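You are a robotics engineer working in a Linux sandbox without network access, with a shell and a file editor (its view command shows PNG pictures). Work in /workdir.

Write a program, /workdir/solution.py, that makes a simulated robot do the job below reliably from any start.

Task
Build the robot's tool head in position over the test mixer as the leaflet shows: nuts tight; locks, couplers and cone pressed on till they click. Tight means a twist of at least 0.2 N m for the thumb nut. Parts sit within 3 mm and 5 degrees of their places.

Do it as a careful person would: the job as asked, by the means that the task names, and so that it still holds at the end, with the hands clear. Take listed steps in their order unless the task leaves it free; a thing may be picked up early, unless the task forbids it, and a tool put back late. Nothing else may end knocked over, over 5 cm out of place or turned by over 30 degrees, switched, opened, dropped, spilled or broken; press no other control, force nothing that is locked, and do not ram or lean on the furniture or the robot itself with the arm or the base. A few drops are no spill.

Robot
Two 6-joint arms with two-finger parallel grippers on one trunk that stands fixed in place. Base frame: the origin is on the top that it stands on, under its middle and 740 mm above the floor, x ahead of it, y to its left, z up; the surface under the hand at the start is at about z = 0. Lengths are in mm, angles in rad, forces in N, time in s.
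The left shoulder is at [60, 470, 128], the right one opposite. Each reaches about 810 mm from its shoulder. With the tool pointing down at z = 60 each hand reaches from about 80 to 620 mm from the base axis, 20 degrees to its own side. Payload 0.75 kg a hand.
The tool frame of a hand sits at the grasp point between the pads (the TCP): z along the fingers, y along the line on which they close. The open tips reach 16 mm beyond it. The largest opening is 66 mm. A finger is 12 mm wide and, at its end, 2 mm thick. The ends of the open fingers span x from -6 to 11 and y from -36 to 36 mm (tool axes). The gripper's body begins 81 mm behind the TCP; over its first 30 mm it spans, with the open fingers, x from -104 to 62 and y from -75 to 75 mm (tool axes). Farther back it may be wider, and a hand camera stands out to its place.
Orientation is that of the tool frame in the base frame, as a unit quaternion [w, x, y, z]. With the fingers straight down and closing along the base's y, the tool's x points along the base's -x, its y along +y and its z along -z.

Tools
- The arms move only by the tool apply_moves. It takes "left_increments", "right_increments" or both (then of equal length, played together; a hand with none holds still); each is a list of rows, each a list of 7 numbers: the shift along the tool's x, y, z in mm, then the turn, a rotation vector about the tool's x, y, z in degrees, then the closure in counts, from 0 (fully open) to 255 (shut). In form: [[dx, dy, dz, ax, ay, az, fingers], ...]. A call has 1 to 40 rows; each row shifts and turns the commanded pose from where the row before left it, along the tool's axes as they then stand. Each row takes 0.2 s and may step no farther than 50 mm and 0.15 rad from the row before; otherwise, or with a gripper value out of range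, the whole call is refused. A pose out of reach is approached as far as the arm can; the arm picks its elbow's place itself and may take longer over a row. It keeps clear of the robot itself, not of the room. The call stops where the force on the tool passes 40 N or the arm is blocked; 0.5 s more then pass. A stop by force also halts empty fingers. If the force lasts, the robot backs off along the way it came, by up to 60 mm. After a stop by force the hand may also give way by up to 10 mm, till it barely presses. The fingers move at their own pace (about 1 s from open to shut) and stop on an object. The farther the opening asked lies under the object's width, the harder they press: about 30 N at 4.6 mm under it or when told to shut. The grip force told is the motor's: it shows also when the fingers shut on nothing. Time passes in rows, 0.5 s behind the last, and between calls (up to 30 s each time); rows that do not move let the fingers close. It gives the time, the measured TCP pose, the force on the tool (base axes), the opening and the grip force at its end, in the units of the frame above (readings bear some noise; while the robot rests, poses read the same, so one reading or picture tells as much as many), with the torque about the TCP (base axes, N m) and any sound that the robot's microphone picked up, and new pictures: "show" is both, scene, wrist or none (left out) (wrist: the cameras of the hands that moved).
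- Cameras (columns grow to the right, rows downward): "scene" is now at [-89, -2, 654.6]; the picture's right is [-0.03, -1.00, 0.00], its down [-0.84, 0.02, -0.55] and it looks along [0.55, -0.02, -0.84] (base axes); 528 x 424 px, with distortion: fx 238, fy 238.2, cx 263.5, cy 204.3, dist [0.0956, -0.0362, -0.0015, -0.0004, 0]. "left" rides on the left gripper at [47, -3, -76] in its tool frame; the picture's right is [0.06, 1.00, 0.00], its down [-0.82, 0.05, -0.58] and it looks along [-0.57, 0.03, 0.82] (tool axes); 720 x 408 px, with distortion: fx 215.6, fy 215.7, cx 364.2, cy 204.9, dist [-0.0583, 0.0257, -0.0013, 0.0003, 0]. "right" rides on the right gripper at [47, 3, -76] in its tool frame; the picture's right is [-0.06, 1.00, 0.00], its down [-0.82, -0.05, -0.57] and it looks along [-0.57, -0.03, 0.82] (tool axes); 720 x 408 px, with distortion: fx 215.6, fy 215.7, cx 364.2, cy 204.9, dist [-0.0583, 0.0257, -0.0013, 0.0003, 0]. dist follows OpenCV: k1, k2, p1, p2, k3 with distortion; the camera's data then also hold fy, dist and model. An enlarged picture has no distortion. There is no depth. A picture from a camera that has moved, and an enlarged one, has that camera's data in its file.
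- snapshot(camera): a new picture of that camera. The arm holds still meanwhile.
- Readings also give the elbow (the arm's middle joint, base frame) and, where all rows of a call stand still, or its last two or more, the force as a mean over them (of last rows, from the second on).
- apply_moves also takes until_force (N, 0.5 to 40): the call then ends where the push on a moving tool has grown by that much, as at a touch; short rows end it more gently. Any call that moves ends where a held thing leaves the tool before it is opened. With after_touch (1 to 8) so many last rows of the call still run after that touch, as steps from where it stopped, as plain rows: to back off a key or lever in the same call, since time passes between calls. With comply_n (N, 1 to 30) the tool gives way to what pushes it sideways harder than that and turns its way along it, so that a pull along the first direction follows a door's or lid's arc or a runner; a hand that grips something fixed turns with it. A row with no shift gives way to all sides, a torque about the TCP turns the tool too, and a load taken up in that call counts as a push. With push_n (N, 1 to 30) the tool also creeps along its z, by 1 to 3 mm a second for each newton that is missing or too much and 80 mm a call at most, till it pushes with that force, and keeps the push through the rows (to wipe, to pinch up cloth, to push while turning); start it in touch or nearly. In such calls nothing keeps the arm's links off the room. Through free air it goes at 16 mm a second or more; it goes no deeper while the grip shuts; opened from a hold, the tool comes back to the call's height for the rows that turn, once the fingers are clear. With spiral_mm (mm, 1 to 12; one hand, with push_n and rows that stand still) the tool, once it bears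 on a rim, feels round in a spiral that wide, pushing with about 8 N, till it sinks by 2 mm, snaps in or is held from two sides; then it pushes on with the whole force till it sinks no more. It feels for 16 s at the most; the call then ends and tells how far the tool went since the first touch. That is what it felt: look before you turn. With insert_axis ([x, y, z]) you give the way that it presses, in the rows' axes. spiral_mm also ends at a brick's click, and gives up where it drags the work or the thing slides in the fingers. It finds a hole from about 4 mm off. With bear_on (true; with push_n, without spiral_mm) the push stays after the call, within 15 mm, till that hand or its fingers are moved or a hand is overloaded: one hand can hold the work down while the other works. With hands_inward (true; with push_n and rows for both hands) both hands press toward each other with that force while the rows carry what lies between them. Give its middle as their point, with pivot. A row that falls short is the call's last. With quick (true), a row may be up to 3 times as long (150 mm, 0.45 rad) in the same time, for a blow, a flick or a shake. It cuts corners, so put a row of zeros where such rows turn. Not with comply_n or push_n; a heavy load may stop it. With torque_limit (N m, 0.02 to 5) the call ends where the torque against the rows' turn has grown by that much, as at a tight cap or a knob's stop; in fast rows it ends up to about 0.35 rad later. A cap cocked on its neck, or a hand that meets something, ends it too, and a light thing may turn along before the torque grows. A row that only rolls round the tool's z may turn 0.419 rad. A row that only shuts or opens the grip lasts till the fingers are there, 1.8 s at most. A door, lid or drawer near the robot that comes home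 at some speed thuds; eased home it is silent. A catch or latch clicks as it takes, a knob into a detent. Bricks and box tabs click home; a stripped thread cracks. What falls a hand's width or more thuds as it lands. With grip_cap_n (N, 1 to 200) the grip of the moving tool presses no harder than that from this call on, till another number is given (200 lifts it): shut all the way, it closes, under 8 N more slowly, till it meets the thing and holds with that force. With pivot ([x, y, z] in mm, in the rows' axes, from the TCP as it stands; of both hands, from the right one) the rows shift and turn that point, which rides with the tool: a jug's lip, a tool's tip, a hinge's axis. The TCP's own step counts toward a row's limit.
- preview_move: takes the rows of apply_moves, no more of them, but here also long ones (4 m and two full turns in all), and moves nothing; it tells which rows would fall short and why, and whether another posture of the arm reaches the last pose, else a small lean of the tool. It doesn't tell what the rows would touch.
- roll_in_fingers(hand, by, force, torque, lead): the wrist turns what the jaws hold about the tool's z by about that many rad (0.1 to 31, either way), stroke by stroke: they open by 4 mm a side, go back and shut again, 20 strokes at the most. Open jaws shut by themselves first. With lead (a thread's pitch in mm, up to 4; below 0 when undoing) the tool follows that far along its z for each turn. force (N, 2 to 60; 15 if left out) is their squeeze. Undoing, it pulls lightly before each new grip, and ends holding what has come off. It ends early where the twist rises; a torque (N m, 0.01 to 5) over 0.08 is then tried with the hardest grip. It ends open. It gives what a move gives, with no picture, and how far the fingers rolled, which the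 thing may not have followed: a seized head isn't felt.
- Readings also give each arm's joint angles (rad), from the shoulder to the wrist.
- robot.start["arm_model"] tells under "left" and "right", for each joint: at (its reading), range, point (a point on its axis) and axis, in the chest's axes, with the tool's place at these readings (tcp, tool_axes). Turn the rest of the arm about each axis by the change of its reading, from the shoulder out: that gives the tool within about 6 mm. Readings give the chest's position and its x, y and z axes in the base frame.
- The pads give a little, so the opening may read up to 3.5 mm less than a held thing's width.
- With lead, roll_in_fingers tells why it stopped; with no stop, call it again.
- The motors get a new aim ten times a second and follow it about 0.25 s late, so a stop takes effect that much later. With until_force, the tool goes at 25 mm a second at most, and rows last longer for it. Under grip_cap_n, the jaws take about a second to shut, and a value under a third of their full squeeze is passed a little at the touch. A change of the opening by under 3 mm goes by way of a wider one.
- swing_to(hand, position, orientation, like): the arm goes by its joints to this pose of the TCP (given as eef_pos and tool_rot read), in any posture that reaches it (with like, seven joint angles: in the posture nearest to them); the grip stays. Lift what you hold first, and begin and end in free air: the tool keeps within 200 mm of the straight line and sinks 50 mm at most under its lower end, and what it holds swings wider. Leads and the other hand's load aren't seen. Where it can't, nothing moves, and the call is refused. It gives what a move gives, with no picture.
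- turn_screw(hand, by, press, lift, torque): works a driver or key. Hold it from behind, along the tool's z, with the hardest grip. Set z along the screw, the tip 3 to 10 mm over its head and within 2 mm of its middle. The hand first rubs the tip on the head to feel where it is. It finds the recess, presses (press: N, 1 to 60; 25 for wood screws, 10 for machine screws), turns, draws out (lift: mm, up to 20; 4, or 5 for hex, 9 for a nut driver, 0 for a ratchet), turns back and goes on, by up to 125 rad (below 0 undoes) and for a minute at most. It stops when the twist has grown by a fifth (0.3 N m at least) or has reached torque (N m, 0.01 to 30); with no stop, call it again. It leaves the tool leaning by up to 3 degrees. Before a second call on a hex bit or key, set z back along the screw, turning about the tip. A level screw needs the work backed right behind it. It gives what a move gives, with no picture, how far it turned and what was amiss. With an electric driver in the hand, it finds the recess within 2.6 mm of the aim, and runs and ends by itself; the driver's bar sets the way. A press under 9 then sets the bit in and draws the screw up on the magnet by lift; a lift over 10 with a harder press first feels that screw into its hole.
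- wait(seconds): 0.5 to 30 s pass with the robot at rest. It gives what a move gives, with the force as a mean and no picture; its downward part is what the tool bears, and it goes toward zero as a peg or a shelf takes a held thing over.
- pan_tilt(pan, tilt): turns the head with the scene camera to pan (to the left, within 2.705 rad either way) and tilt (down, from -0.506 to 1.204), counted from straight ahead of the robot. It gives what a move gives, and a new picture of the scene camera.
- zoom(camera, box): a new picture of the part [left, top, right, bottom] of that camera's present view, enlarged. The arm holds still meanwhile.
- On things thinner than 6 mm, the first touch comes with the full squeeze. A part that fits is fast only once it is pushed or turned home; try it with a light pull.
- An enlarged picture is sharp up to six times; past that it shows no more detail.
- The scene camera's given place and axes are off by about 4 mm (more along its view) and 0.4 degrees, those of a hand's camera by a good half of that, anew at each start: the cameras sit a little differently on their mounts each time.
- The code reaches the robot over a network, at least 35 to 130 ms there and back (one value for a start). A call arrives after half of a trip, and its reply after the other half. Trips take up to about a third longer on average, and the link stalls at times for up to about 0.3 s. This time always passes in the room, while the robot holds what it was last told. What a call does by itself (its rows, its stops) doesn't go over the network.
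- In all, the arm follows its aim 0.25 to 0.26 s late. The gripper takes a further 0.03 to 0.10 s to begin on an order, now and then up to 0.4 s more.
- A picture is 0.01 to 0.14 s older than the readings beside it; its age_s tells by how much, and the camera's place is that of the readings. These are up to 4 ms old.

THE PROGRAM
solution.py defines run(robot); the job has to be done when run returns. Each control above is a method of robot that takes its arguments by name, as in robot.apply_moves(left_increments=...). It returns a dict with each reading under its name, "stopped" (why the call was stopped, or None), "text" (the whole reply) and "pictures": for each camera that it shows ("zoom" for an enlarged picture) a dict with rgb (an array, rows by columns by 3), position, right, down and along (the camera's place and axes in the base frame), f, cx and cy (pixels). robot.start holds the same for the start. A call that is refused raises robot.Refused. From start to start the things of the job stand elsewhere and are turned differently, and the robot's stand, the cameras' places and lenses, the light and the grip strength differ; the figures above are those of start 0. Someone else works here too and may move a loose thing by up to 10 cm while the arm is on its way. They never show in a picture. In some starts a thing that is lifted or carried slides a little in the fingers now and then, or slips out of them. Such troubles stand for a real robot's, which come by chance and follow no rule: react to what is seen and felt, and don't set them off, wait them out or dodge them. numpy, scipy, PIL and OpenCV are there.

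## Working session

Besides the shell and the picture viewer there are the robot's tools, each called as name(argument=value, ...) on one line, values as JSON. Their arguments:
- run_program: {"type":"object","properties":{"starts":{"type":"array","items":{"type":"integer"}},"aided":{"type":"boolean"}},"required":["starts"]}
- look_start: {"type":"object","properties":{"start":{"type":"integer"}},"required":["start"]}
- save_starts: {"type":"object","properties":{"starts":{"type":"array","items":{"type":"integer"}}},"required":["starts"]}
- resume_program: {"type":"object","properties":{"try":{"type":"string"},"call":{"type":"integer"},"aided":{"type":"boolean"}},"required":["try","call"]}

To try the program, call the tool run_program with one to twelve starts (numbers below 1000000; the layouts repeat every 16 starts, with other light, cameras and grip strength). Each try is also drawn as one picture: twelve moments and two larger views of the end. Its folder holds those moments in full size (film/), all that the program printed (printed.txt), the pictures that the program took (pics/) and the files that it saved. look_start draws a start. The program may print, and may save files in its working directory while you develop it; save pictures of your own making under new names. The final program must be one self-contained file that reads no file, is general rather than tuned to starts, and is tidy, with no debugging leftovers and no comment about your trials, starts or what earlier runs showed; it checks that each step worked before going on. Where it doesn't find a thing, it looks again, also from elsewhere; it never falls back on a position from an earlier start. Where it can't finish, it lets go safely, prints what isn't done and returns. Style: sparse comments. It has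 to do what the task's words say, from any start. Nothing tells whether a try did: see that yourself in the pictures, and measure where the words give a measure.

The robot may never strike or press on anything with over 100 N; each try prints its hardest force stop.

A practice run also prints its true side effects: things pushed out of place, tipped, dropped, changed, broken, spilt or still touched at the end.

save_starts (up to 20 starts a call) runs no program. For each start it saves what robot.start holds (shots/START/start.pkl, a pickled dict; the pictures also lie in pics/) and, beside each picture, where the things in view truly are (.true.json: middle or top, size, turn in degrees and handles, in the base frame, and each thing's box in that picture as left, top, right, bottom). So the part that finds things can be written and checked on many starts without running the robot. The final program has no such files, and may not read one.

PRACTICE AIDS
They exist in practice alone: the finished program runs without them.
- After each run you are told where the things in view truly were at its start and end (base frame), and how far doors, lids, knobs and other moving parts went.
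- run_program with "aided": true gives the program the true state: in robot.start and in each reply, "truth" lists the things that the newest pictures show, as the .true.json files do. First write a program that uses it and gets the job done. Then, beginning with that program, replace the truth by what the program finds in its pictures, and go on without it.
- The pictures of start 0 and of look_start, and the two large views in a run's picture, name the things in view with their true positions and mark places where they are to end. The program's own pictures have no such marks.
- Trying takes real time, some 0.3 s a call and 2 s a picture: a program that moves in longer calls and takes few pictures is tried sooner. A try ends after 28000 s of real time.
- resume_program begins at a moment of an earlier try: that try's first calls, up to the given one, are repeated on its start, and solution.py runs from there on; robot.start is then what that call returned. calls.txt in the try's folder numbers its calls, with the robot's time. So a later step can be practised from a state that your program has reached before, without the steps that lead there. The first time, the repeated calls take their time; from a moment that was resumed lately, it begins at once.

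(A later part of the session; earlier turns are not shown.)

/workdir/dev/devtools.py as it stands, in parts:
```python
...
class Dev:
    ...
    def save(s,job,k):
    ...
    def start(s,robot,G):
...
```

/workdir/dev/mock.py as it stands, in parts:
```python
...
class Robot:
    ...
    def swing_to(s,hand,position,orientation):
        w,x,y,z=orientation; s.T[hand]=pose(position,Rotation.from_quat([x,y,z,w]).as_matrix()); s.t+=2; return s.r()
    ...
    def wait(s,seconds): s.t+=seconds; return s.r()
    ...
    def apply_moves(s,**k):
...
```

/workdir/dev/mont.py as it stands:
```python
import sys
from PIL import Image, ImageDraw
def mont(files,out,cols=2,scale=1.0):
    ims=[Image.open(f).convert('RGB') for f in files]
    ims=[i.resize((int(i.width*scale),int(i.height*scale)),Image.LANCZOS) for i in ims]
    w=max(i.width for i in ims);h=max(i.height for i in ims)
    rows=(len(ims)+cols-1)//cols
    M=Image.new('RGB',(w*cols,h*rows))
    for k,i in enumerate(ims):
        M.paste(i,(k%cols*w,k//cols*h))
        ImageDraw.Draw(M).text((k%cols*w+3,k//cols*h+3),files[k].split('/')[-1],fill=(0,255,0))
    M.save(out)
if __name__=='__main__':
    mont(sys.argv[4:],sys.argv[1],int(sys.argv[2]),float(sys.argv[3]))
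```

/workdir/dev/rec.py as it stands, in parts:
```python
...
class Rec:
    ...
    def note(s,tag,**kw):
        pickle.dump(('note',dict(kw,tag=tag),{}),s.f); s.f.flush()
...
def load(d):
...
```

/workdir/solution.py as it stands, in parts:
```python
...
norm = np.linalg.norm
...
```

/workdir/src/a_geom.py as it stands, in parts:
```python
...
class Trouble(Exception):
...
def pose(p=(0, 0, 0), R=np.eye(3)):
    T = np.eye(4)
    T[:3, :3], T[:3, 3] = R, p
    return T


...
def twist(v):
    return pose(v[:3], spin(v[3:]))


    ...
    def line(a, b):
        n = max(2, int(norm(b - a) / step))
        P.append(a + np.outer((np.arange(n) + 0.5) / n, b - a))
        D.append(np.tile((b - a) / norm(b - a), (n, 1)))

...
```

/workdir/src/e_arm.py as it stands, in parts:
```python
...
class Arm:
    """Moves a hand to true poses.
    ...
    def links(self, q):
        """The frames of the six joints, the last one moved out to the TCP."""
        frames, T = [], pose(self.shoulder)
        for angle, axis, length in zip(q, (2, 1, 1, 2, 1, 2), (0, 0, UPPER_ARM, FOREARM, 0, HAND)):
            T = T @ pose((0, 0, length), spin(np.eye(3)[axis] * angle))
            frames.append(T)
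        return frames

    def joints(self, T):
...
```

```bash
cd /workdir/runs/016_start0; grep -v 'went\|cand\|plan' dev.txt | cut -c1-210 | sed 's/  */ /g' | head -150
```

```text
[7] ## found dock [287.5 -45.5 -0. ] 0.03
[7] ## found tray [ 292.3 -303.9 -0. ] 0.02
[7] ## found gripper finger [ 262.2 -229. 6. ] -0.78
[7] ## found gripper finger [ 262.2 -283.5 6. ] -3.81
[7] ## found finger sensor [ 322.1 -229.1 6. ] -0.00
[7] ## found finger sensor [ 322.1 -283.8 6. ] -0.00
[7] ## found air coupler [ 262.7 -348.6 12. ] -0.00
[7] ## found air coupler [ 322.5 -348.5 12. ] -0.00
[7] ## found carrier plate [366.5 208.5 -0. ] -5.27
[7] ## found gripper body [261. 253.9 -0. ] -4.95
[7] ## found flange bar [454.9 197.2 -0. ] 1.02
[7] ## found setting vial [155.1 104.7 -0. ] 0.00
[7] ## found changer cone [ 378.5 -419.4 0. ] -0.00
[7] ## found dock lock [ 413. -140.8 -0. ] 0.00
[7] ## found dock lock [ 411.4 -310.8 -0. ] 0.00
[7] ## found thumb nut [ 228.4 -450.5 -0. ] -0.00
[7] ## found thumb nut [ 319.3 -499.2 -0. ] -0.00
[7] ## found spacer sleeve [160.7 384.9 0. ] -0.00
[7] ## found spacer sleeve [383.8 336.3 0. ] 0.00
[9] fit#1 fingers 0.98 190 x [ 0.9 -0.6 0. 0. -0. -0. ] sd [0.1 0. 0.2 0. 0. 0. ]
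[12] fit#2 tray 0.84 357 x [-5.3 -7.2 -3.4 -0.1 1.2 -0.8] sd [0.2 0.4 0.8 0.6 0.7 0.2]
[14] fit#3 dock 0.74 623 x [-2.6 1. -0.9 0.3 0.2 -0.1] sd [0.3 0.3 0.8 0.3 0.4 0.2]
[16] fit#4 dock 0.75 564 x [ 0.8 0.2 0. 0.2 -0.1 0. ] sd [0.3 0.3 0.6 0.3 0.3 0.2]
[18] fit#5 dock 0.75 588 x [-0.4 0. 0.1 0. 0.1 0. ] sd [0.3 0.3 0.6 0.3 0.3 0.2]
[20] fit#6 tray 0.81 443 x [ 0.5 -0.9 -0.2 -0. -0. 0.1] sd [0.2 0.4 0.6 0.3 0.3 0.2]
[22] fit#7 tray 0.90 360 x [ 0.3 -0.9 -0.1 -0.1 0. 0. ] sd [0.2 0.2 0.5 0.3 0.3 0.1]
[24] fit#8 fingers 0.98 177 x [ 0.3 -0.5 -3.3 -0. 0. 0. ] sd [0.1 0. 0.2 0. 0. 0. ]
[28] fit#9 gripper body 0.76 247 x [ 9.7 9.1 -3.3 1.6 -0.8 -1.4] sd [0.4 0.4 1.4 1. 0.9 0.4]
[30] fit#10 dock 0.78 596 x [-2.4 -6. -0.2 0.3 -0.9 -0.1] sd [0.3 0.4 0.9 0.4 0.4 0.2]
[32] fit#11 dock 0.82 572 x [-0.5 -1.6 0.7 -0.2 -0.1 -0.1] sd [0.4 0.3 0.7 0.3 0.3 0.2]
[34] fit#12 dock 0.80 669 x [ 1.2 -0.2 -0.5 0.2 -0.2 0.1] sd [0.3 0.4 0.7 0.3 0.3 0.2]
[36] fit#13 gripper body 0.84 423 x [ 0. 2.9 -0.7 0.2 -0. 0.6] sd [0.2 0.2 0.6 0.3 0.3 0.2]
[38] fit#14 gripper body 0.90 428 x [-1.3 -0.4 0.2 0. 0.1 0. ] sd [0.2 0.2 0.5 0.3 0.3 0.2]
[38] ## STATE 0 call 38
[38] ## carry setting vial left 0.63 [155.1 104.7 -0. ] [287.5 -45.5 20. ] lean 10.00 yaw -75.00 -59.97
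[41] fit#15 setting vial 0.75 165 x [-0.3 0.9 0.3 0. 0. -0. ] sd [0.2 0.2 0.7 0.3 0.2 0.3]
[43] fit#16 setting vial 0.70 277 x [-0.6 -0.8 0.3 0. -0. -0. ] sd [0.1 0.2 0.4 0.2 0.2 0.3]
[45] ## gripped setting vial 33.40
[45] off [ 0.1 -0. 0.5 0. -0. -0. ]
[49] slid 0.71 [-0. -0. -0.7 -0. 0. 0. ] snug 0.70
[49] fit#17 held 0.70 192 x [-0.2 -0. -0.1 0. 0.1 -0. ] sd [0.2 0.2 0.4 0.3 0.4 0.5]
[49] fit#18 dock 0.79 451 x [-0.8 -0.4 -0.2 0. 0. 0. ] sd [0.2 0.2 0.5 0.2 0.2 0.1]
[51] slid 0.70 [-0. -0. -0.9 0. 1.1 -0. ] snug 0.66
[51] fit#19 held 0.66 243 x [-0. -0. -0.2 -0.1 0.4 0. ] sd [0.2 0.1 0.4 0.3 0.3 0.5]
[51] fit#20 dock 0.75 578 x [-0.1 0. 0. 0. -0. 0. ] sd [0.1 0.1 0.4 0.2 0.2 0.1]
[60] ## lowered setting vial -1.70 [-0.4 -0.3 -1.7]
[64] fit#21 dock 0.78 511 x [-0.2 -0.3 0. 0. 0. -0. ] sd [0.2 0.1 0.3 0.2 0.2 0.1]
[64] fit#22 check 0.86 134 x [-0.5 -0.1 -4.1 0.2 -0.4 0. ] sd [0.4 0.4 0.6 0.5 0.5 1. ]
[64] ## STATE 1 call 64
[64] ## carry carrier plate left 3.46 [366.5 208.5 -0. ] [160. 0. 0.] lean 0.00 yaw -95.27 -90.00
[67] fit#23 carrier plate 0.94 223 x [ 0.9 1.3 0. 0. -0. -0.1] sd [0.2 0.2 0.5 0.2 0.2 0.2]
[69] fit#24 carrier plate 0.94 286 x [-0.1 -0.7 0.1 0. -0. 0.1] sd [0.1 0.1 0.4 0.2 0.2 0.1]
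[71] ## gripped carrier plate 51.50
[71] off [-0.2 -0. 0.6 0. -0.3 -0. ]
[75] slid 0.94 [ 0. -0. 0.1 0. 0.2 -0.1] snug 0.94
[75] fit#25 held 0.94 276 x [ 0. -0. 0.1 0. 0.2 -0.1] sd [0.2 0.1 0.3 0.2 0.2 0.1]
[78] ## carry carrier plate right 0.17 [159.5 -0.4 0. ] [287.5 -45.5 93.3] lean 0.00 yaw 90.07 90.03
[82] fit#26 carrier plate 0.82 227 x [0.3 0.6 0.6 0.1 0. 0.4] sd [0.2 0.3 0.7 0.2 0.2 0.2]
[84] fit#27 carrier plate 0.86 287 x [-0.3 0.5 0.8 0.1 0.1 -0. ] sd [0.1 0.2 0.5 0.2 0.2 0.2]
[87] ## gripped carrier plate 51.50
[87] off [ 0.6 -0. -0.9 0. -0. -0. ]
[91] slid 0.91 [-0.2 -0.2 -0.4 -0.1 -0.1 0. ] snug 0.91
[91] fit#28 held 0.91 271 x [-0.2 -0.3 -0.2 -0.1 -0.1 0. ] sd [0.2 0.1 0.3 0.2 0.2 0.1]
[91] fit#29 dock 0.78 180 x [ 0.3 -0.3 0.1 -0. -0. -0. ] sd [0.4 0.2 0.5 0.2 0.2 0.2]
[93] slid 0.88 [ 0. 0. -0.2 -0.1 0. 0. ] snug 0.88
[93] fit#30 held 0.88 272 x [-0. 0. -0.1 -0.1 -0. 0. ] sd [0.2 0.1 0.3 0.2 0.2 0.1]
[93] fit#31 dock 0.74 227 x [-0.1 -0.2 -0. -0. 0. -0. ] sd [0.4 0.2 0.6 0.2 0.2 0.2]
[102] ## lowered carrier plate -0.10 [ 0.7 0.6 -0.1]
[106] fit#32 dock 0.73 111 x [ 0.1 0. -0. 0. 0. -0. ] sd [0.3 0.4 0.5 0.2 0.2 0.2]
[106] fit#33 check 0.89 267 x [ 0.6 -0. 0.5 -0. 0.3 0. ] sd [0.2 0.3 0.5 0.2 0.2 0.2]
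[106] ## STATE 2 call 106
[106] ## carry gripper finger right 0.30 [ 262.2 -283.5 6. ] [287.5 -22. 57.3] lean 0.00 yaw 86.19 90.03
[109] fit#34 gripper finger 0.64 83 x [ 1.1 -1.8 -0.1 -0. -0. 1.2] sd [0.2 0.3 0.6 0.2 0.2 1.1]
[111] fit#35 gripper finger 0.81 179 x [ 0.1 0.2 0.1 -0. 0.1 2.5] sd [0.1 0.2 0.3 0.2 0.2 0.4]
[114] ## gripped gripper finger 26.80
[114] off [ 0.2 0. 0.6 -0. 0. -0. ]
[118] slid 0.86 [-0.7 -0.2 2. 0.1 -0.3 0. ] snug 0.80
[118] fit#36 held 0.80 45 x [-0.1 -0.1 0.1 0.1 -0.3 -0. ] sd [0.3 0.2 0.5 0.3 0.5 0.5]
[118] fit#37 dock 0.82 153 x [ 0.3 -0.2 0.1 -0. 0. -0. ] sd [0.2 0.3 0.5 0.2 0.2 0.2]
[120] slid 0.83 [-0.6 0.1 1.2 -0.2 1.9 -0.2] snug 0.76
[120] fit#38 held 0.76 156 x [ 0.1 0.1 0. -0.1 0.2 -0.1] sd [0.2 0.1 0.4 0.2 0.4 0.4]
[120] fit#39 dock 0.69 228 x [-0. -0. -0.1 0. 0.2 0. ] sd [0.1 0.2 0.3 0.2 0.1 0.1]
[127] ## lowered gripper finger 0.27 [ 0.2 -0.5 0.3]
[131] fit#40 dock 0.90 334 x [-0. -0.2 0.1 -0. 0. 0.1] sd [0.1 0.2 0.3 0.2 0.1 0.1]
[131] fit#41 check 0.82 61 x [ 0.1 -0.3 -0. 0.5 0.2 0.3] sd [0.5 0.5 0.7 0.5 0.5 0.5]
[131] ## carry gripper finger right 0.74 [ 262.2 -229. 6. ] [287.5 -69. 57.3] lean 0.00 yaw -90.78 90.03
[133] fit#42 gripper finger 0.73 90 x [ 0.8 -0.6 0. 0.1 0.1 0.8] sd [0.2 0.2 0.5 0.3 0.3 0.6]
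[135] fit#43 gripper finger 0.86 193 x [ 0.2 0.1 -0.2 -0. 0.1 0.3] sd [0.1 0.2 0.3 0.3 0.2 0.3]
[137] ## gripped gripper finger 26.90
[137] off [0.2 0. 0.1 0. 0.1 0. ]
[141] slid 0.90 [-0.3 -0.2 1.4 0.1 -0.9 0. ] snug 0.84
[141] fit#44 held 0.84 45 x [ 0.1 -0.2 0.1 0.1 -0.3 0. ] sd [0.3 0.2 0.5 0.3 0.6 0.5]
[141] fit#45 dock 0.80 278 x [ 0.3 -0.2 0. -0. -0. -0. ] sd [0.3 0.4 0.5 0.2 0.2 0.1]
[143] slid 0.80 [ 0.3 0.1 -1. -0. 0.1 -0. ] snug 0.80
[143] fit#46 held 0.80 153 x [ 0.1 0.1 -0.3 -0.1 0.4 -0. ] sd [0.2 0.1 0.4 0.2 0.2 0.4]
[143] fit#47 dock 0.72 384 x [-0. 0.1 0. 0. 0.1 0. ] sd [0.1 0.3 0.3 0.1 0.1 0.1]
[148] ## lowered gripper finger 46.24 [ 0.2 1.6 46.2]
[152] fit#48 dock 0.79 434 x [-0. -0.1 -0. -0. 0. -0. ] sd [0.1 0.3 0.4 0.1 0.1 0.1]
[152] fit#49 check 0.00 0 x [ 0. -0.7 -12.7 1.3 0.1 -0. ] sd [0.6 0.6 5. 1. 1. 1. ]
[152] ## STATE 3 call 152
[152] ## carry dock lock right 1.13 [ 413. -140.8 -0. ] [287.5 36.5 103.3] lean 10.00 yaw 30.00 90.03
[153] REPLY heard: thud, thud
[155] fit#50 dock lock 0.79 56 x [ 0.4 -0.3 0. -0. 0. -0. ] sd [0.2 0.1 0.6 0.2 0.2 0.2]
[157] fit#51 dock lock 0.82 129 x [-0.6 0.3 0.1 -0. 0.1 0. ] sd [0.2 0.1 0.3 0.2 0.2 0.2]
[159] ## gripped dock lock 16.90
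[159] off [-0.4 -0. -0.5 -0. -0. 0. ]
[163] slid 0.86 [-1.2 -0. 3.1 0. 0.9 -0. ] snug 0.63
[163] fit#52 held 0.86 22 x [-1.2 -0. 3.1 0. 0.9 -0. ] sd [0.8 0.3 1.6 0.4 2. 0.5]
[163] fit#53 dock 0.78 191 x [-0.4 -0.2 -0. -0. 0. 0. ] sd [0.3 0.4 0.5 0.2 0.1 0.2]
[165] slid 0.65 [ 0.1 -0.1 -0.8 -0. 0.9 0. ] snug 0.59
[165] fit#54 held 0.59 48 x [-0.1 -0. -0.2 -0. 0.1 0. ] sd [0.2 0.1 0.4 0.4 0.6 0.5]
[165] fit#55 dock 0.77 298 x [-0.2 -0. -0.4 -0. 0.1 -0. ] sd [0.2 0.2 0.3 0.1 0.1 0.1]
[167] REPLY heard: snap
[168] ## lowered dock lock -1.01 [-0.3 0.8 -1. ]
[176] ## pressed False [-0.7 2. -2.4]
[180] fit#56 dock 0.80 261 x [-0.2 -0.2 -0.3 0. 0.1 0. ] sd [0.2 0.3 0.3 0.1 0.1 0.2]
[180] fit#57 check 0.85 30 x [-0. -0.2 -0.2 0.1 0.1 -0. ] sd [0.5 0.2 0.9 0.8 0.9 1. ]
[180] ## carry dock lock right 2.25 [ 411.4 -310.8 -0. ] [ 287.6 -127.5 103.3] lean 15.00 yaw -180.00 90.03
[182] fit#58 dock lock 0.86 64 x [ 1.8 -1.1 0.3 -0. -0.1 -0. ] sd [0.1 0.1 0.6 0.2 0.3 0.2]
[184] fit#59 dock lock 0.04 158 x [ 0.3 0.4 0. 0. -0. -0. ] sd [0.3 0.2 0.6 0.2 0.3 0.2]
[184] ## TROUBLE the dock lock is not where it was
[191] ## found finger sensor [ 322.1 -229.1 6. ] 0.00
[191] ## found finger sensor [ 322.2 -283.8 6. ] 0.00
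[191] ## found air coupler [ 262.7 -348.6 12. ] -0.00
[191] ## found air coupler [ 322.5 -348.5 12. ] 0.00
[191] ## found gripper body [261. 254. -0.] -4.95
[191] ## found flange bar [454.3 197. -0. ] 2.24
[191] ## found changer cone [ 378.5 -419.4 0. ] -0.00
[191] ## found dock lock [ 433.4 -389.7 -0. ] 0.00
[191] ## found thumb nut [ 228.4 -450.6 -0. ] -0.00
[191] ## found thumb nut [ 319.3 -499.2 -0. ] -0.00
[191] ## found spacer sleeve [160.7 385. 0. ] 0.00
[191] ## found spacer sleeve [383.8 336.4 0. ] -0.00
[191] ## carry dock lock right 2.79 [ 433.4 -389.7 -0. ] [ 287.6 -127.5 103.3] lean 15.00 yaw -150.00 90.03
[194] fit#60 dock lock 0.85 50 x [ 1.7 -1.2 0.3 -0. -0.1 -0. ] sd [0.2 0.2 0.7 0.3 0.3 0.2]
[196] fit#61 dock lock 0.90 121 x [ 0.5 0.5 0.1 -0. -0. 0. ] sd [0.1 0.1 0.4 0.2 0.2 0.2]
[198] ## gripped dock lock 17.10
[198] off [ 0.1 0. -0.9 -0. 0. -0. ]
[204] slid 0.85 [-1.6 -0. 1.9 0. -6.6 0. ] snug 0.66
[204] fit#62 held 0.85 26 x [-1.6 -0. 1.9 0. -6.6 0. ] sd [0.8 0.3 1.8 0.4 1.7 0.5]
[204] fit#63 dock 0.77 284 x [ 0.3 -0.1 0.1 0. -0. -0. ] sd [0.3 0.3 0.5 0.2 0.2 0.1]
[206] slid 0.95 [ 0.3 -0. -1. 0. 0.5 0. ] snug 0.77
[206] fit#64 held 0.95 30 x [ 0.3 -0. -1. 0. 0.5 0. ] sd [1. 0.1 0.8 0.4 6.3 0.5]
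[206] fit#65 dock 0.81 205 x [-0.3 -0. 0.1 0.1 -0. -0. ] sd [0.2 0.1 0.5 0.1 0.1 0.1]
[212] ## lowered dock lock 11.65 [ 0.7 1.6 11.6]
[215] REPLY heard: snap
[220] ## pressed False [0.2 1. 0.4]
[224] fit#66 dock 0.77 232 x [ 0.3 0.3 0.2 0.1 -0.1 -0. ] sd [0.2 0.2 0.5 0.1 0.1 0.1]
[224] fit#67 check 0.83 47 x [ 0.2 -0.2 -0.1 -0.1 -0.2 -0. ] sd [0.3 0.2 1.4 0.8 0.9 1. ]
[224] ## STATE 4 call 224
```

View /workdir/runs/016_start0/film.png

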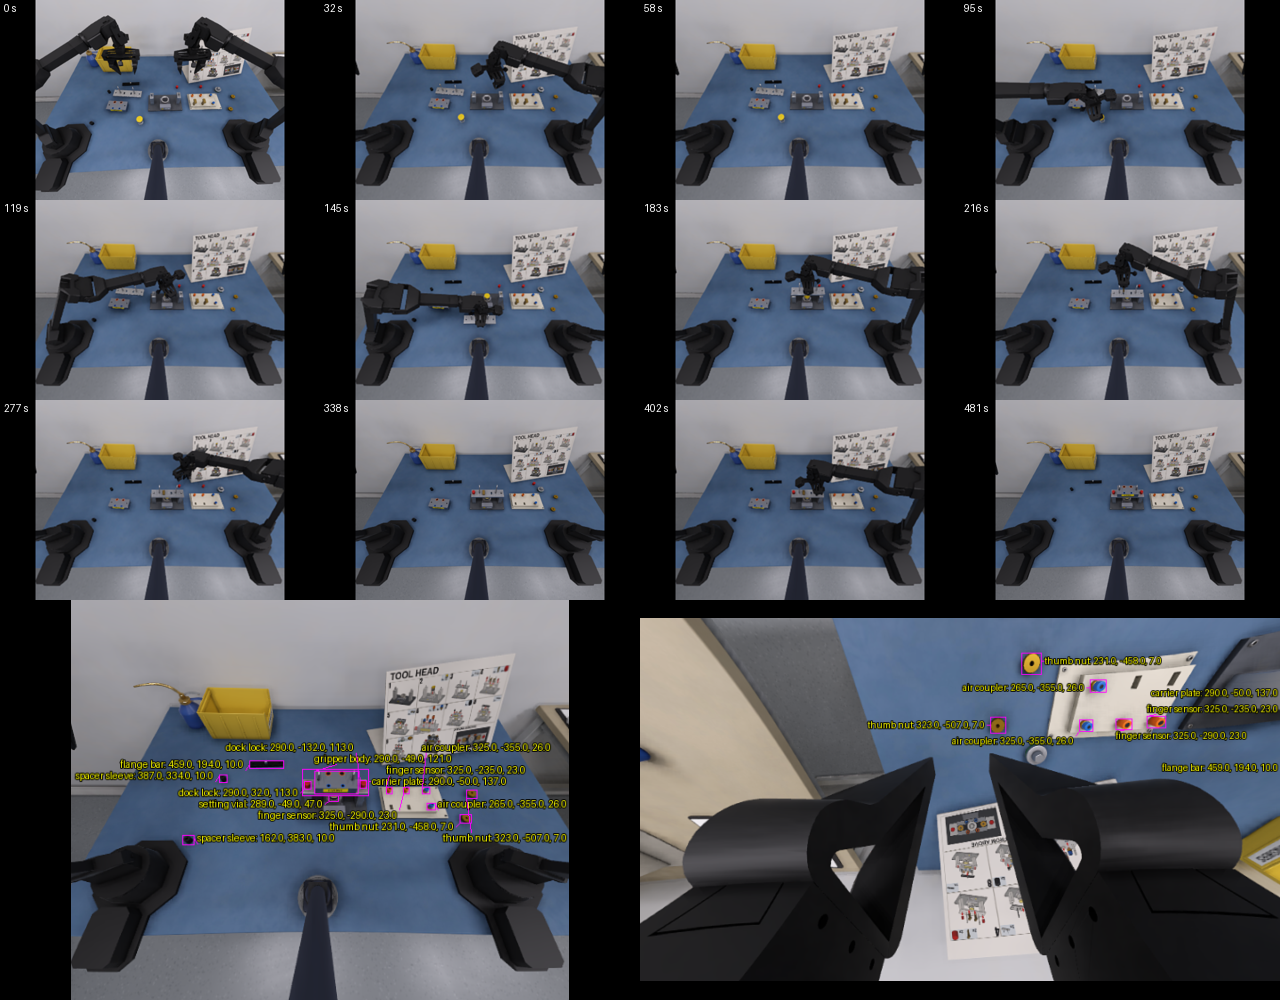

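```bash
cd /workdir/runs/016_start0; grep 'went' dev.txt | awk -F'[][]' '($2>=118&&$2<=128)||($2>=141&&$2<=150)||($2>=163&&$2<=178)||($2>=204&&$2<=221)' | sed 's/  */ /g; s/\[ /[/g; s/ \]/]/g; s/went //' | cut -c1-200; tail -32 dev.txt | grep -v 'went\|plan' | sed 's/  */ /g'; cd /workdir; python3 dev/mont.py dev/m.png 3 0.7 runs/016_start0/fits/{038,039,046,047,054,055,062,064,065}.jpg
```

```text
[119] r [287.4 -18.8 172.] miss [-0. -0.1 -0.9] [-0.2 0.3 0.1] dq [-1.2 4.5 -4.5 2.9 5.2 -3.1] lead [-2.1 -30.6 0.1 -4. 0.1 -1.4] F [7. 16. 6.1] w 26.80
[121] r [287.5 -18.8 172.] miss [-0.3 -0.1 -1.6] [-0.4 0. -0.1] dq [1.7 4.9 -2.8 -2.8 4.5 3.3] lead [-1.4 -33.7 2.4 -3.1 -1.2 2.9] F [8.4 15.9 6.] w 26.80
[122] r [287.5 -18.8 163.] miss [-0.4 -0.2 -5.8] [-0.6 0.2 0.] dq [1.3 7.7 6.6 -1.5 -3.8 0.8] lead [-2.2 -37.2 3.8 1. -2.3 -1.4] F [9.2 18.8 4.6] w 26.80
[123] r [287.5 -18.8 154.] miss [-0.2 -0.3 -6.5] [-0.5 0.3 -0.] dq [-0.1 8. 8.4 0.7 -6.4 0.4] lead [-2.2 -37.2 3.8 1. -2.3 -1.4] F [10.9 20.4 3.7] w 26.80
[124] r [287.5 -18.8 145.] miss [-0.7 0.3 -2.4] [-0.3 -0. 0.3] dq [2.8 4.5 0.5 -2.8 -0.1 -2.6] lead [2.3 -37.2 3.8 -4. -2.3 -1.4] F [7.7 15.6 3.6] w 26.80
[125] r [287.5 -18.8 136.] miss [-0.7 0.3 -0.7] [-0.2 -0.1 0.] dq [3. 2.8 -2.3 -3.3 2.6 3.] lead [-2.2 -37.2 3.8 1. -2.3 2.6] F [7. 14.2 3.2] w 26.80
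[126] r [287.5 -18.8 127.] miss [-0.5 -0.2 -0.6] [0.1 0.1 -0.1] dq [-0. -1.8 5.1 2. -3.9 1.8] lead [-2.2 -33.9 3.8 1. -2.3 -1.4] F [6.2 13.7 3.6] w 26.80
[127] r [287.5 -18.8 120.] miss [0. -0.5 2.3] [0. -0.1 0.1] dq [0.4 -3.7 -1.4 -2.2 3.9 -0.3] lead [0.3 -4.8 3.8 -4. -2.3 -1.4] F [5.7 10.9 18.3] w 26.80
[128] r [287.5 -19.3 123.3] miss [0.1 -0. -0.9] [-0. 0. -0.] dq [-0.2 0.6 2. 0. -2.6 -0.2] lead [-0.3 -7.8 -12.9 -1.8 3.2 -1.2] F [-3.3 -5.7 0.8] w 26.80
[142] r [287.4 -65.6 171.5] miss [-0.5 0.2 -1.1] [-0.3 0.3 -0.] dq [0.3 6.2 -5.9 2. 7.6 0.4] lead [3. -42.7 2.7 -3.4 -2.4 -2.] F [9.3 16.4 4.3] w 26.90
[144] r [287.5 -65.6 171.2] miss [-1.3 -0.8 -0.3] [-0.1 0.1 -0.] dq [1.1 -2.6 5.1 1. 0.4 1.1] lead [-1.6 -36. 5.6 1.1 -4.3 -2.1] F [7.6 13.8 3.2] w 26.90
[145] r [287.5 -65.6 171.2] miss [-0.1 -0.4 -2.4] [-0.3 0.1 -0.] dq [-0.2 3.2 3.1 -0.3 -1. -0.2] lead [-1.9 -1.2 3. -4.1 -4.4 -2.4] F [-1.7 -2.3 2.6] w 26.90
[146] r [287.5 -65.6 171.2] miss [-0.7 0.1 -3.4] [-0.2 0.1 0.] dq [1.9 2.3 7.8 -0.8 -6.7 1.8] lead [1.7 -35.9 1.5 -0.1 -4.1 1.] F [4.3 3.8 -3.1] w 26.90
[147] r [287.5 -65.6 171.2] miss [-0.5 0.5 0.3] [0.1 -0. -0.] dq [1.5 0. -1. 0.2 0. 1.6] lead [-2.3 -35.9 -2.4 1.1 -2.4 -2.8] F [6.1 9.5 1.3] w 26.90
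[148] r [287.5 -65.6 162.2] miss [0. 1.1 5.2] [0.5 -0.2 0.] dq [0.2 -5.4 -9.4 2.1 5.1 -0.2] lead [-3.1 -2.8 -1.9 -2.3 -2.4 -3.2] F [1.4 5.1 17.1] w 26.90
[149] r [287.5 -64.6 168.5] miss [0.2 -0.5 -0.8] [-0.2 -0.1 -0.] dq [0.5 1.2 0.8 -3.4 1. 0.8] lead [-3.1 -2.8 -13.8 -3.9 3.1 -2.8] F [-8.2 -12.3 -4.8] w 26.90
[164] r [287.5 35.1 145.7] miss [-0.1 -0.3 -0.6] [-0. 0.2 -0.] dq [-1.5 1.1 0.2 3.8 1.2 -1.2] lead [-4.3 -49. 1.2 2.1 -6. -3.2] F [10.7 21.8 3.8] w 16.90
[166] r [287.4 35. 136.4] miss [-0.1 0.5 1.5] [-0. -0.1 0.3] dq [1.1 1.2 -7.4 -1.7 5.5 -3.7] lead [1.1 -49.8 1.1 -3.8 -6.3 -2.9] F [9. 17.5 2.7] w 16.90
[167] r [287.4 35. 127.4] miss [-0.1 0.5 0.3] [0.3 -0.3 -0.1] dq [1.3 -4.7 7.6 -1.8 -10.3 1.8] lead [-3.9 -35.8 1.1 1.2 -6.3 1.1] F [8.7 17.5 4.2] w 16.90
[168] r [287.4 35. 126.7] miss [-0.3 0.7 1.] [0.4 -0. 0.] dq [-0.1 -3.6 3.8 3.1 -6.3 -1.4] lead [-3.9 -2.2 -13.5 1.2 -0.8 -2.9] F [-9.4 -15.2 -3.1] w 16.90
[169] r [287.4 35. 124.7] miss [-0.3 0.8 3.] [0.4 -0. 0.1] dq [-0.1 -3.9 -2.3 3.2 0. -2.3] lead [-1.4 -2.2 1.1 -3.8 -0.8 1.1] F [5.5 8.8 15.1] w 16.90
[170] r [287.4 35. 122.7] miss [-0.3 0.8 5.] [0.4 -0. 0.1] dq [-0.2 -4.6 -7.8 3.1 6.2 -1.7] lead [1.1 -2.2 1.1 -3.8 -6.3 1.1] F [5.5 8.3 18.2] w 16.90
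[171] r [287.4 35. 120.7] miss [-0.3 0.9 6.8] [0.4 -0. 0.1] dq [-0.1 -5. -13.5 3. 12.2 -1.] lead [1.1 -2.2 1.1 -3.8 -6.3 1.1] F [3.2 4. 18.] w 16.90
[172] r [287.4 35. 118.7] miss [-0.3 0.8 8.8] [0.7 -0.2 0.] dq [0.7 -11.3 -8.8 0.9 7.9 1.3] lead [1.1 -2.2 1.1 -3.8 -6.3 1.1] F [3.3 7.1 21.1] w 16.90
[173] r [287.4 35. 116.7] miss [-0.3 0.9 10.7] [0.9 -0.5 0.3] dq [1.3 -16.5 -5.6 -0.5 4.4 -3.8] lead [-3.9 -2.2 1.1 -3.8 -6.3 -2.9] F [-0.6 1.1 18.2] w 16.90
[174] r [287.4 35. 114.7] miss [-0.4 1. 12.6] [1.5 -0.3 0.2] dq [-1.8 -23. 0.6 8.6 -1.8 -6.1] lead [-3.9 -2.2 1.1 1.2 -6.3 1.1] F [0.6 1.9 20.9] w 16.90
[175] r [287.4 35. 112.7] miss [-0.4 1.2 14.5] [1.5 -0.5 0.2] dq [-0.4 -25.7 -0.8 5. -1. -3.9] lead [1.1 -2.2 1.1 -3.8 -6.3 1.1] F [2.5 1.1 23.5] w 16.60
[176] r [287.4 35. 110.7] miss [-0.8 1.6 15.5] [1.8 -0.7 0.3] dq [1.5 -30.2 4.1 3.2 -7.2 -5.] lead [1.1 -2.2 1.1 -3.8 -6.3 1.1] F [-9.3 -15.9 11.2] w 16.60
[177] r [286.5 36.2 127.2] miss [0.2 -0. -1.] [-0.1 0.1 0.] dq [-0.6 2.3 -0.8 0.8 0.4 -0.8] lead [-0.5 -2.2 -13.5 -3.8 -0.8 1.1] F [-2.7 -4. 5.8] w 16.60
[205] r [287.5 -121.2 142.4] miss [0.3 -0.7 -0.2] [-0.1 -0. -0.3] dq [-1. 0.7 0.4 -0.7 1.5 3.5] lead [2.9 -4.7 -13.2 -7.5 7.1 8.1] F [-7.4 -15.5 -4.4] w 17.10
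[207] r [287.5 -121.4 141.5] miss [0.9 -0.1 -3.2] [-0.5 -0.1 -0.1] dq [0.3 9. -1.1 -4.7 0. 2.5] lead [-1.4 -8.1 0. -2.3 1.2 7.2] F [2.6 6.4 4.4] w 17.10
[208] r [287.5 -121.4 141.5] miss [0.2 -0.3 -4.5] [-0.4 0.2 0.] dq [-0.3 8.2 4.2 -0.9 -4.1 -0.2] lead [-1.5 -9.6 0.6 -1.2 1.2 6.6] F [4.9 8.3 5.3] w 17.10
[209] r [287.5 -121.4 141.5] miss [-0.7 -0. -4.4] [-0.4 0.1 0.1] dq [2. 6. 6.8 -0.7 -6. 2.3] lead [2.4 -13.7 -1.6 -0.9 2.3 6.7] F [2.2 5.6 0.7] w 17.10
[210] r [287.5 -121.4 141.5] miss [-0.3 -0.2 -2.1] [-0.1 -0. -0.2] dq [0.4 1.6 5. 0.3 -4.4 4.4] lead [-1.9 -16.7 -4.9 -0.8 3.8 6.1] F [3.2 5. 2.7] w 17.10
[211] r [287.5 -121.4 141.5] miss [0.1 0.2 -0.5] [-0.1 -0. -0.3] dq [-0.3 2.9 -2.5 0.4 1.7 5.7] lead [-2. -17.5 -7.4 -0.8 4.9 5.] F [3. 4.7 2.6] w 17.10
[212] r [287.5 -121.4 132.5] miss [0.6 1.6 3.9] [0.4 -0.3 -0.] dq [1. -3.1 -10.3 -1. 4.8 0.8] lead [2.7 -19. -6.2 -0.9 4.5 -0.4] F [2.8 5.3 4.3] w 17.10
[213] r [287.5 -121.4 120.8] miss [0.1 1. 5.7] [0.7 -0.6 -0.] dq [2. -12.2 -3. -2.2 0.7 3.] lead [-2.3 -19. -6.2 -0.9 4.5 3.6] F [2.8 8. 10.5] w 17.10
[214] r [287.5 -121.4 118.8] miss [0.1 1. 7.7] [0.8 -0.6 -0.] dq [1.5 -15.7 -4.9 -1.1 3.4 1.7] lead [-2.3 -19. -6.2 -0.9 4.5 -0.4] F [2.3 5.8 12.9] w 17.10
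[215] r [287.5 -121.4 116.8] miss [-0. 0.9 8.8] [0.8 -0.5 0.1] dq [1.5 -16. -7.8 -1. 8.2 -1.9] lead [-2.3 -19. -6.2 -0.9 4.5 -0.4] F [0.5 6.6 14.7] w 17.10
[216] r [287.5 -121.4 114.8] miss [-0. 0.7 10.8] [0.9 -0.6 0.2] dq [1.8 -21. -7.3 -2.1 8.8 -2.] lead [-2.3 -19. -6.2 -0.9 4.5 3.6] F [2.8 6.2 18.1] w 17.10
[217] r [287.5 -121.4 112.8] miss [-0.1 0.7 12.8] [1. -0.7 0.] dq [2. -24.1 -9.5 -2.2 12.3 0.4] lead [-2.3 -19. -6.2 -0.9 4.5 3.6] F [-0.4 3.5 17.5] w 17.10
[218] r [287.5 -121.4 110.8] miss [-0.1 0.7 14.8] [1.2 -0.9 -0.] dq [2.4 -28.7 -9.8 -3. 13.2 1.7] lead [-2.3 -19. -6.2 -0.9 4.5 3.6] F [1.4 5.7 20.8] w 17.10
[219] r [287.5 -121.4 108.8] miss [-0.1 0.8 16.5] [1.4 -1. 0.1] dq [2.2 -33.5 -8.8 -2.8 12.4 -1.7] lead [-2.3 -19. -6.2 -0.9 4.5 -0.4] F [2.5 9.3 24.6] w 17.10
[220] r [287.5 -121.4 106.8] miss [-0.1 0.7 18.3] [1.6 -1.3 0.1] dq [3.7 -39.4 -6.5 -5.7 11. 1.2] lead [-2.3 -19. -6.2 -0.9 4.5 3.6] F [-1.3 0.9 21.3] w 17.10
[221] r [287.2 -121. 126.3] miss [0.1 -0.1 -0.9] [0.1 0.1 -0.] dq [-1.1 0.1 2.5 1.6 -3.4 -0.7] lead [-2.3 -19. -13.5 -0.9 10. -0.4] F [-5.1 -10.6 -6.8] w 17.10
[237] slid 0.77 [-0.3 -0.1 0. -0. 0. 0.1] snug 0.78
[237] fit#70 held 0.78 208 x [-0.2 -0.1 -0. -0. 0. 0.1] sd [0.2 0.1 0.3 0.3 0.3 0.2]
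[237] fit#71 dock 0.79 95 x [ 0.5 0.4 -0.4 0. -0.1 0. ] sd [0.4 0.4 0.6 0.2 0.2 0.2]
[239] slid 0.79 [-0. -0.1 -0.1 -0. -0.1 0.1] snug 0.79
[239] fit#72 held 0.79 208 x [-0. -0.1 -0. -0. -0.1 0.1] sd [0.2 0.1 0.3 0.3 0.3 0.2]
[239] fit#73 dock 0.74 85 x [ 0.4 0.8 0.1 0.1 -0. 0. ] sd [0.4 0.4 0.5 0.2 0.2 0.2]
[254] ## lowered gripper body 0.76 [ 0.1 -0.7 0.8]
[258] fit#74 dock 0.68 71 x [-0. 0.1 -0.2 0. 0. -0.1] sd [0.4 0.6 0.6 0.2 0.2 0.1]
[258] fit#75 check 0.81 163 x [-0.3 0.4 -0.6 -0.1 -0.2 0.1] sd [0.3 0.4 0.5 0.5 0.7 0.3]
[258] ## STATE 5 call 258
```

View /workdir/dev/m.png

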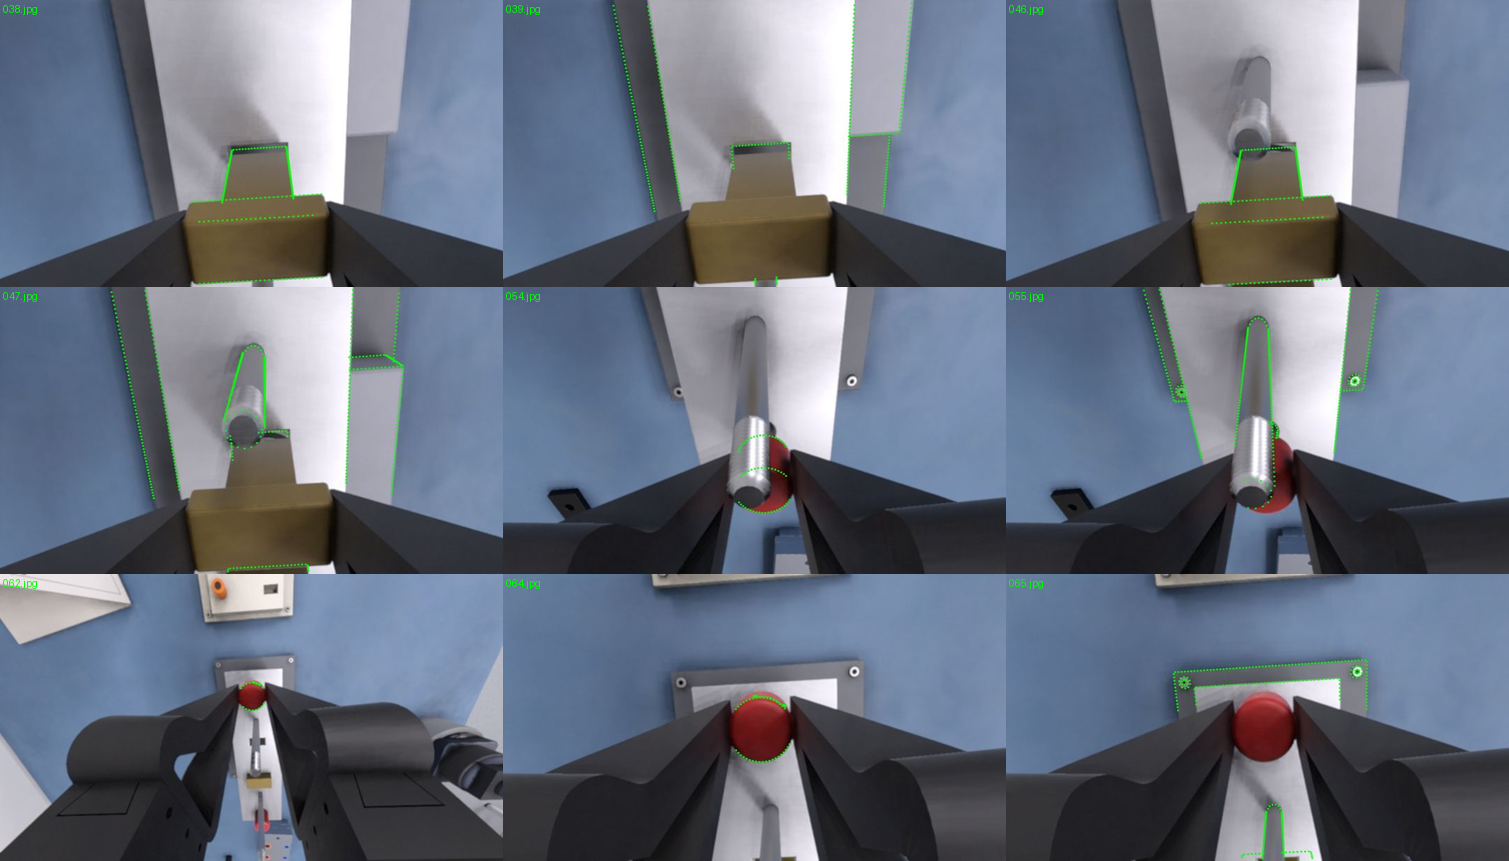

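```bash
cd /workdir; cat > dev/j1.py <<'E'
import sys,time; sys.path[:0]=['dev','src']
import rec
from h_job import *
np.set_printoptions(linewidth=220,suppress=True,precision=1)
class R: pass
def data(d):
    L=rec.load(d); r=R(); r.start=L[0][2]; r.start['pictures']={c:dict(p,rgb=np.zeros((408,720,3),np.uint8)) for c,p in r.start['pictures'].items()}
    arms={s:Arm(r,s) for s in('left','right')}; cmd={}; out=[]; last={}
    for n,(name,kw,rep) in enumerate(L):
        if name=='swing_to':
            w,x,y,z=kw['orientation']; cmd[kw['hand']]=pose(kw['position'],Rotation.from_quat([x,y,z,w]).as_matrix()); a=arms[kw['hand']]; a.note(rep)
        elif name=='apply_moves':
            h='left' if 'left_increments' in kw else 'right'; a=arms[h]; q0=a.q; path=[a.joints(cmd[h])]
            for row in kw[h+'_increments']:
                cmd[h]=cmd[h]@twist(np.r_[row[:3],np.radians(row[3:6])]); path.append(a.joints(cmd[h]))
            a.note(rep); F=a.links(a.q); 
            out.append(dict(n=n,h=h,q0=q0,q=a.q,path=np.array(path),jr=np.array(rep[h+'_joint angles'] if h+'_joint angles' in rep else rep[h+'_joint_angles']),F=np.array(F),tcp=a.read[:3,3],w=a.opening,shoulder=a.shoulder,stopped=rep['stopped']))
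    return out
if __name__=='__main__':
    D=data(sys.argv[1])
    from PIL import Image,ImageDraw
    W,H=500,300; im=Image.new('RGB',(W*3,H*4),'white'); dr=ImageDraw.Draw(im)
    for hi,h in enumerate(('right','left')):
      for j in range(6):
        ox,oy=(j%3)*W,(j//3+2*hi)*H; rng=(-15,15) if j not in(1,2) else ((-60,10) if j==1 else(-30,15))
        dr.rectangle([ox,oy,ox+W,oy+H],outline='black'); dr.text((ox+5,oy+5),f'{h} j{j+1} {rng} x=reach 100..620',fill='black')
        for v in range(-60,20,5):
            if rng[0]<v<rng[1]: y=oy+H-(v-rng[0])/(rng[1]-rng[0])*H; dr.line([ox,y,ox+W,y],fill=(220,220,220) if v else (120,120,120))
        for d in D:
            if d['h']!=h: continue
            lead=(d['path'][-1,j]-d['q'][j])*1e3; mv=(d['q'][j]-d['q0'][j])*1e3
            k=np.diff(d['path'][:,j]); k=k[np.abs(k)>1e-4]
            if not len(k) or abs(mv)<2: continue
            if j in(1,2): x=norm((d['F'][3][:3,3]-d['F'][j][:3,3])[:2])+(200 if j==2 else 0)
            else: x=norm(d['tcp'][:2]-d['shoulder'][:2])
            X=ox+(x-100)/520*W; Y=oy+H-(np.clip(lead,*rng)-rng[0])/(rng[1]-rng[0])*H; r=2 if abs(k[-1])<0.004 else 4
            dr.ellipse([X-r,Y-r,X+r,Y+r],outline='red' if k[-1]>0 else 'blue')
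    im.save('dev/m.png')
    for d in D[95:99]: print(d['n'],d['q']*1e3,d['jr']*1e3)
E
python3 dev/j1.py runs/016_start0
```

```text
137 [ 840.6  177.4 1947.8   21.  1013.4 2415.9] [ 841.  -19.    0. 2143.   21. 1012. 2416.]
138 [ 841.2  147.7 1904.5   20.  1084.4 2418.2] [ 841.  -49.    0. 2101.   19. 1082. 2417.]
139 [ 840.3   82.5 1809.4   18.6 1242.6 2419.3] [ 840. -113.    0. 2005.   19. 1243. 2419.]
140 [1039.7  557.  1021.1   20.5 1570.4 -517. ] [1040.  363.    0. 1216.   19. 1571. -517.]
```

View /workdir/dev/m.png

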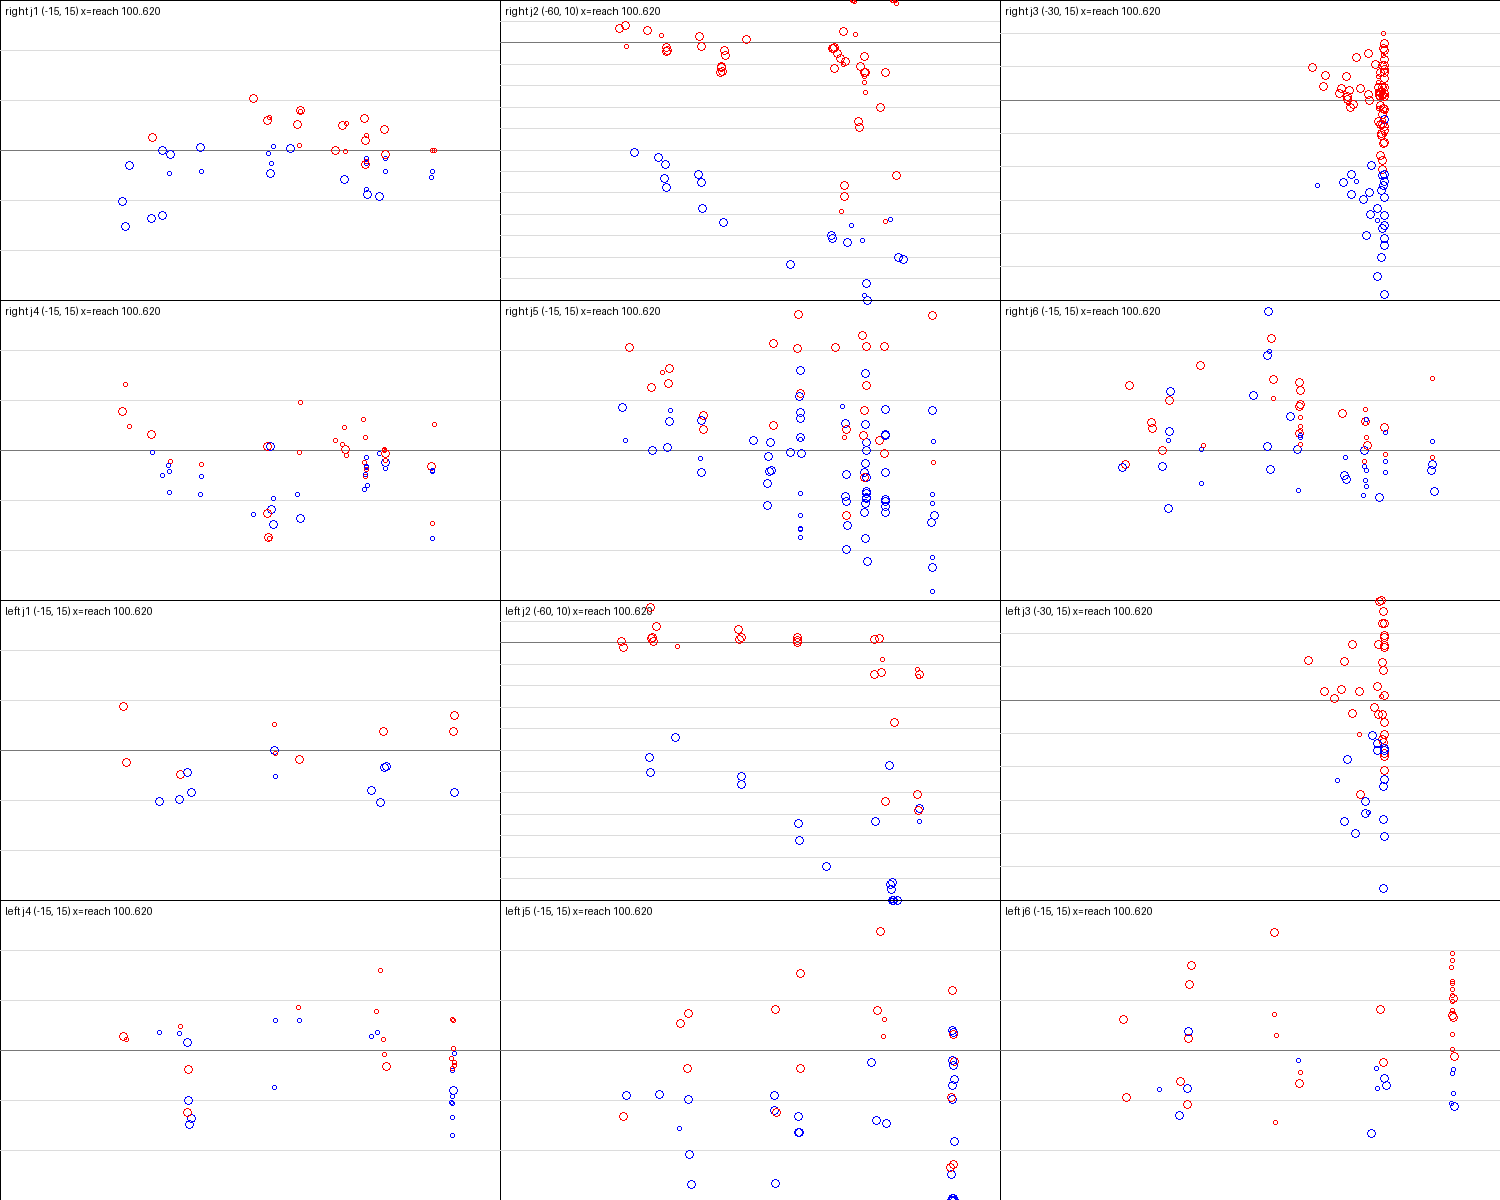

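```bash
cd /workdir; tail -42 runs/013_start4/solution.py | cut -c1-220; echo; head -c 3500 runs/013_start4/printed.txt
```

```text
import numpy as np, sys, re, pickle
sys.path.insert(0,'/workdir/dev')
from arm0 import *
def run(robot):
    robot.swing_to(hand='left',position=[270,560,290],orientation=[0,0,1,0])
    robot.swing_to(hand='right',position=[300,-330,200],orientation=[0,0,1,0])
    robot.apply_moves(right_increments=[[0]*6+[100]]*4)
    rng=np.random.default_rng(0); out=[]
    for i in range(700):
        r=rng.uniform(112,210); az=rng.uniform(-15,100); rel=rng.uniform(-165,165); lean=rng.uniform(-35,45)
        p=np.array([60,-470])+r*np.array([np.cos(np.radians(az)),np.sin(np.radians(az))]); far=np.array([60,-470])+280*np.array([np.cos(np.radians(az)),np.sin(np.radians(az))])
        cur=pose([300,-330,200],DOWN); rows=[]; yaw=az+rel
        P=[pose([*far,200],tool(az,0)),pose([*far,200],tool(az+rel/2,0)),pose([*far,200],tool(yaw,lean))]+[pose([*p,z],tool(yaw,lean)) for z in np.arange(198,17,-10)]
        for T in P:
            e=twist_of(inv(cur)@T); rows.append([*e[:3],*np.degrees(e[3:]),100]); cur=T
        try: t=robot.preview_move(right_increments=rows)['text']
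        except robot.Refused as e: t='REF '+str(e)
        out.append((r,az,rel,lean,P,t))
    pickle.dump(out,open('prev.pkl','wb'))
```

```bash
cd /workdir; cat > solution.py <<'E'
import numpy as np, sys, pickle
sys.path.insert(0,'/workdir/dev')
from rec import Rec
def run(robot):
    robot=Rec(robot); out=[]
    robot.swing_to(hand='left',position=[270,560,290],orientation=[0,0,1,0])
    def sw(z): return robot.swing_to(hand='right',position=[290,-60,z],orientation=[0,0,1,0])
    def mv(dz,n,hold=1,dx=0,**k): return robot.apply_moves(right_increments=[[dx/n,0,dz/n,0,0,0,0]]*n+[[0]*7]*hold,**k)
    def put(t,r): out.append((t,r['right_eef_pos'],r['right_tool_rot'],r['right_joint angles'] if 'right_joint angles' in r else r['right_joint_angles'],r['clock']))
    put('sw',sw(180))
    for tag,n,hold,k in (('A',3,1,{}),('C',12,4,{}),('D',1,0,{}),('F',3,1,dict(until_force=40))):
        for i in range(6):
            put(tag+'up',mv(-12,3)); put(tag,mv(12,n,hold,**k))
    for i in range(3): put('zero',mv(0,1))
    for i in range(2): put('wait',robot.wait(seconds=1))
    for i in range(20): put('B',mv(0.3,1,0))
    for i in range(16): put('X',mv(0,1,0,dx=0.3))
    for i in range(6):
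        put('Gup',sw(192)); put('G',sw(180))
    pickle.dump(out,open('o.pkl','wb'))
E
```

```text
(no output)
```

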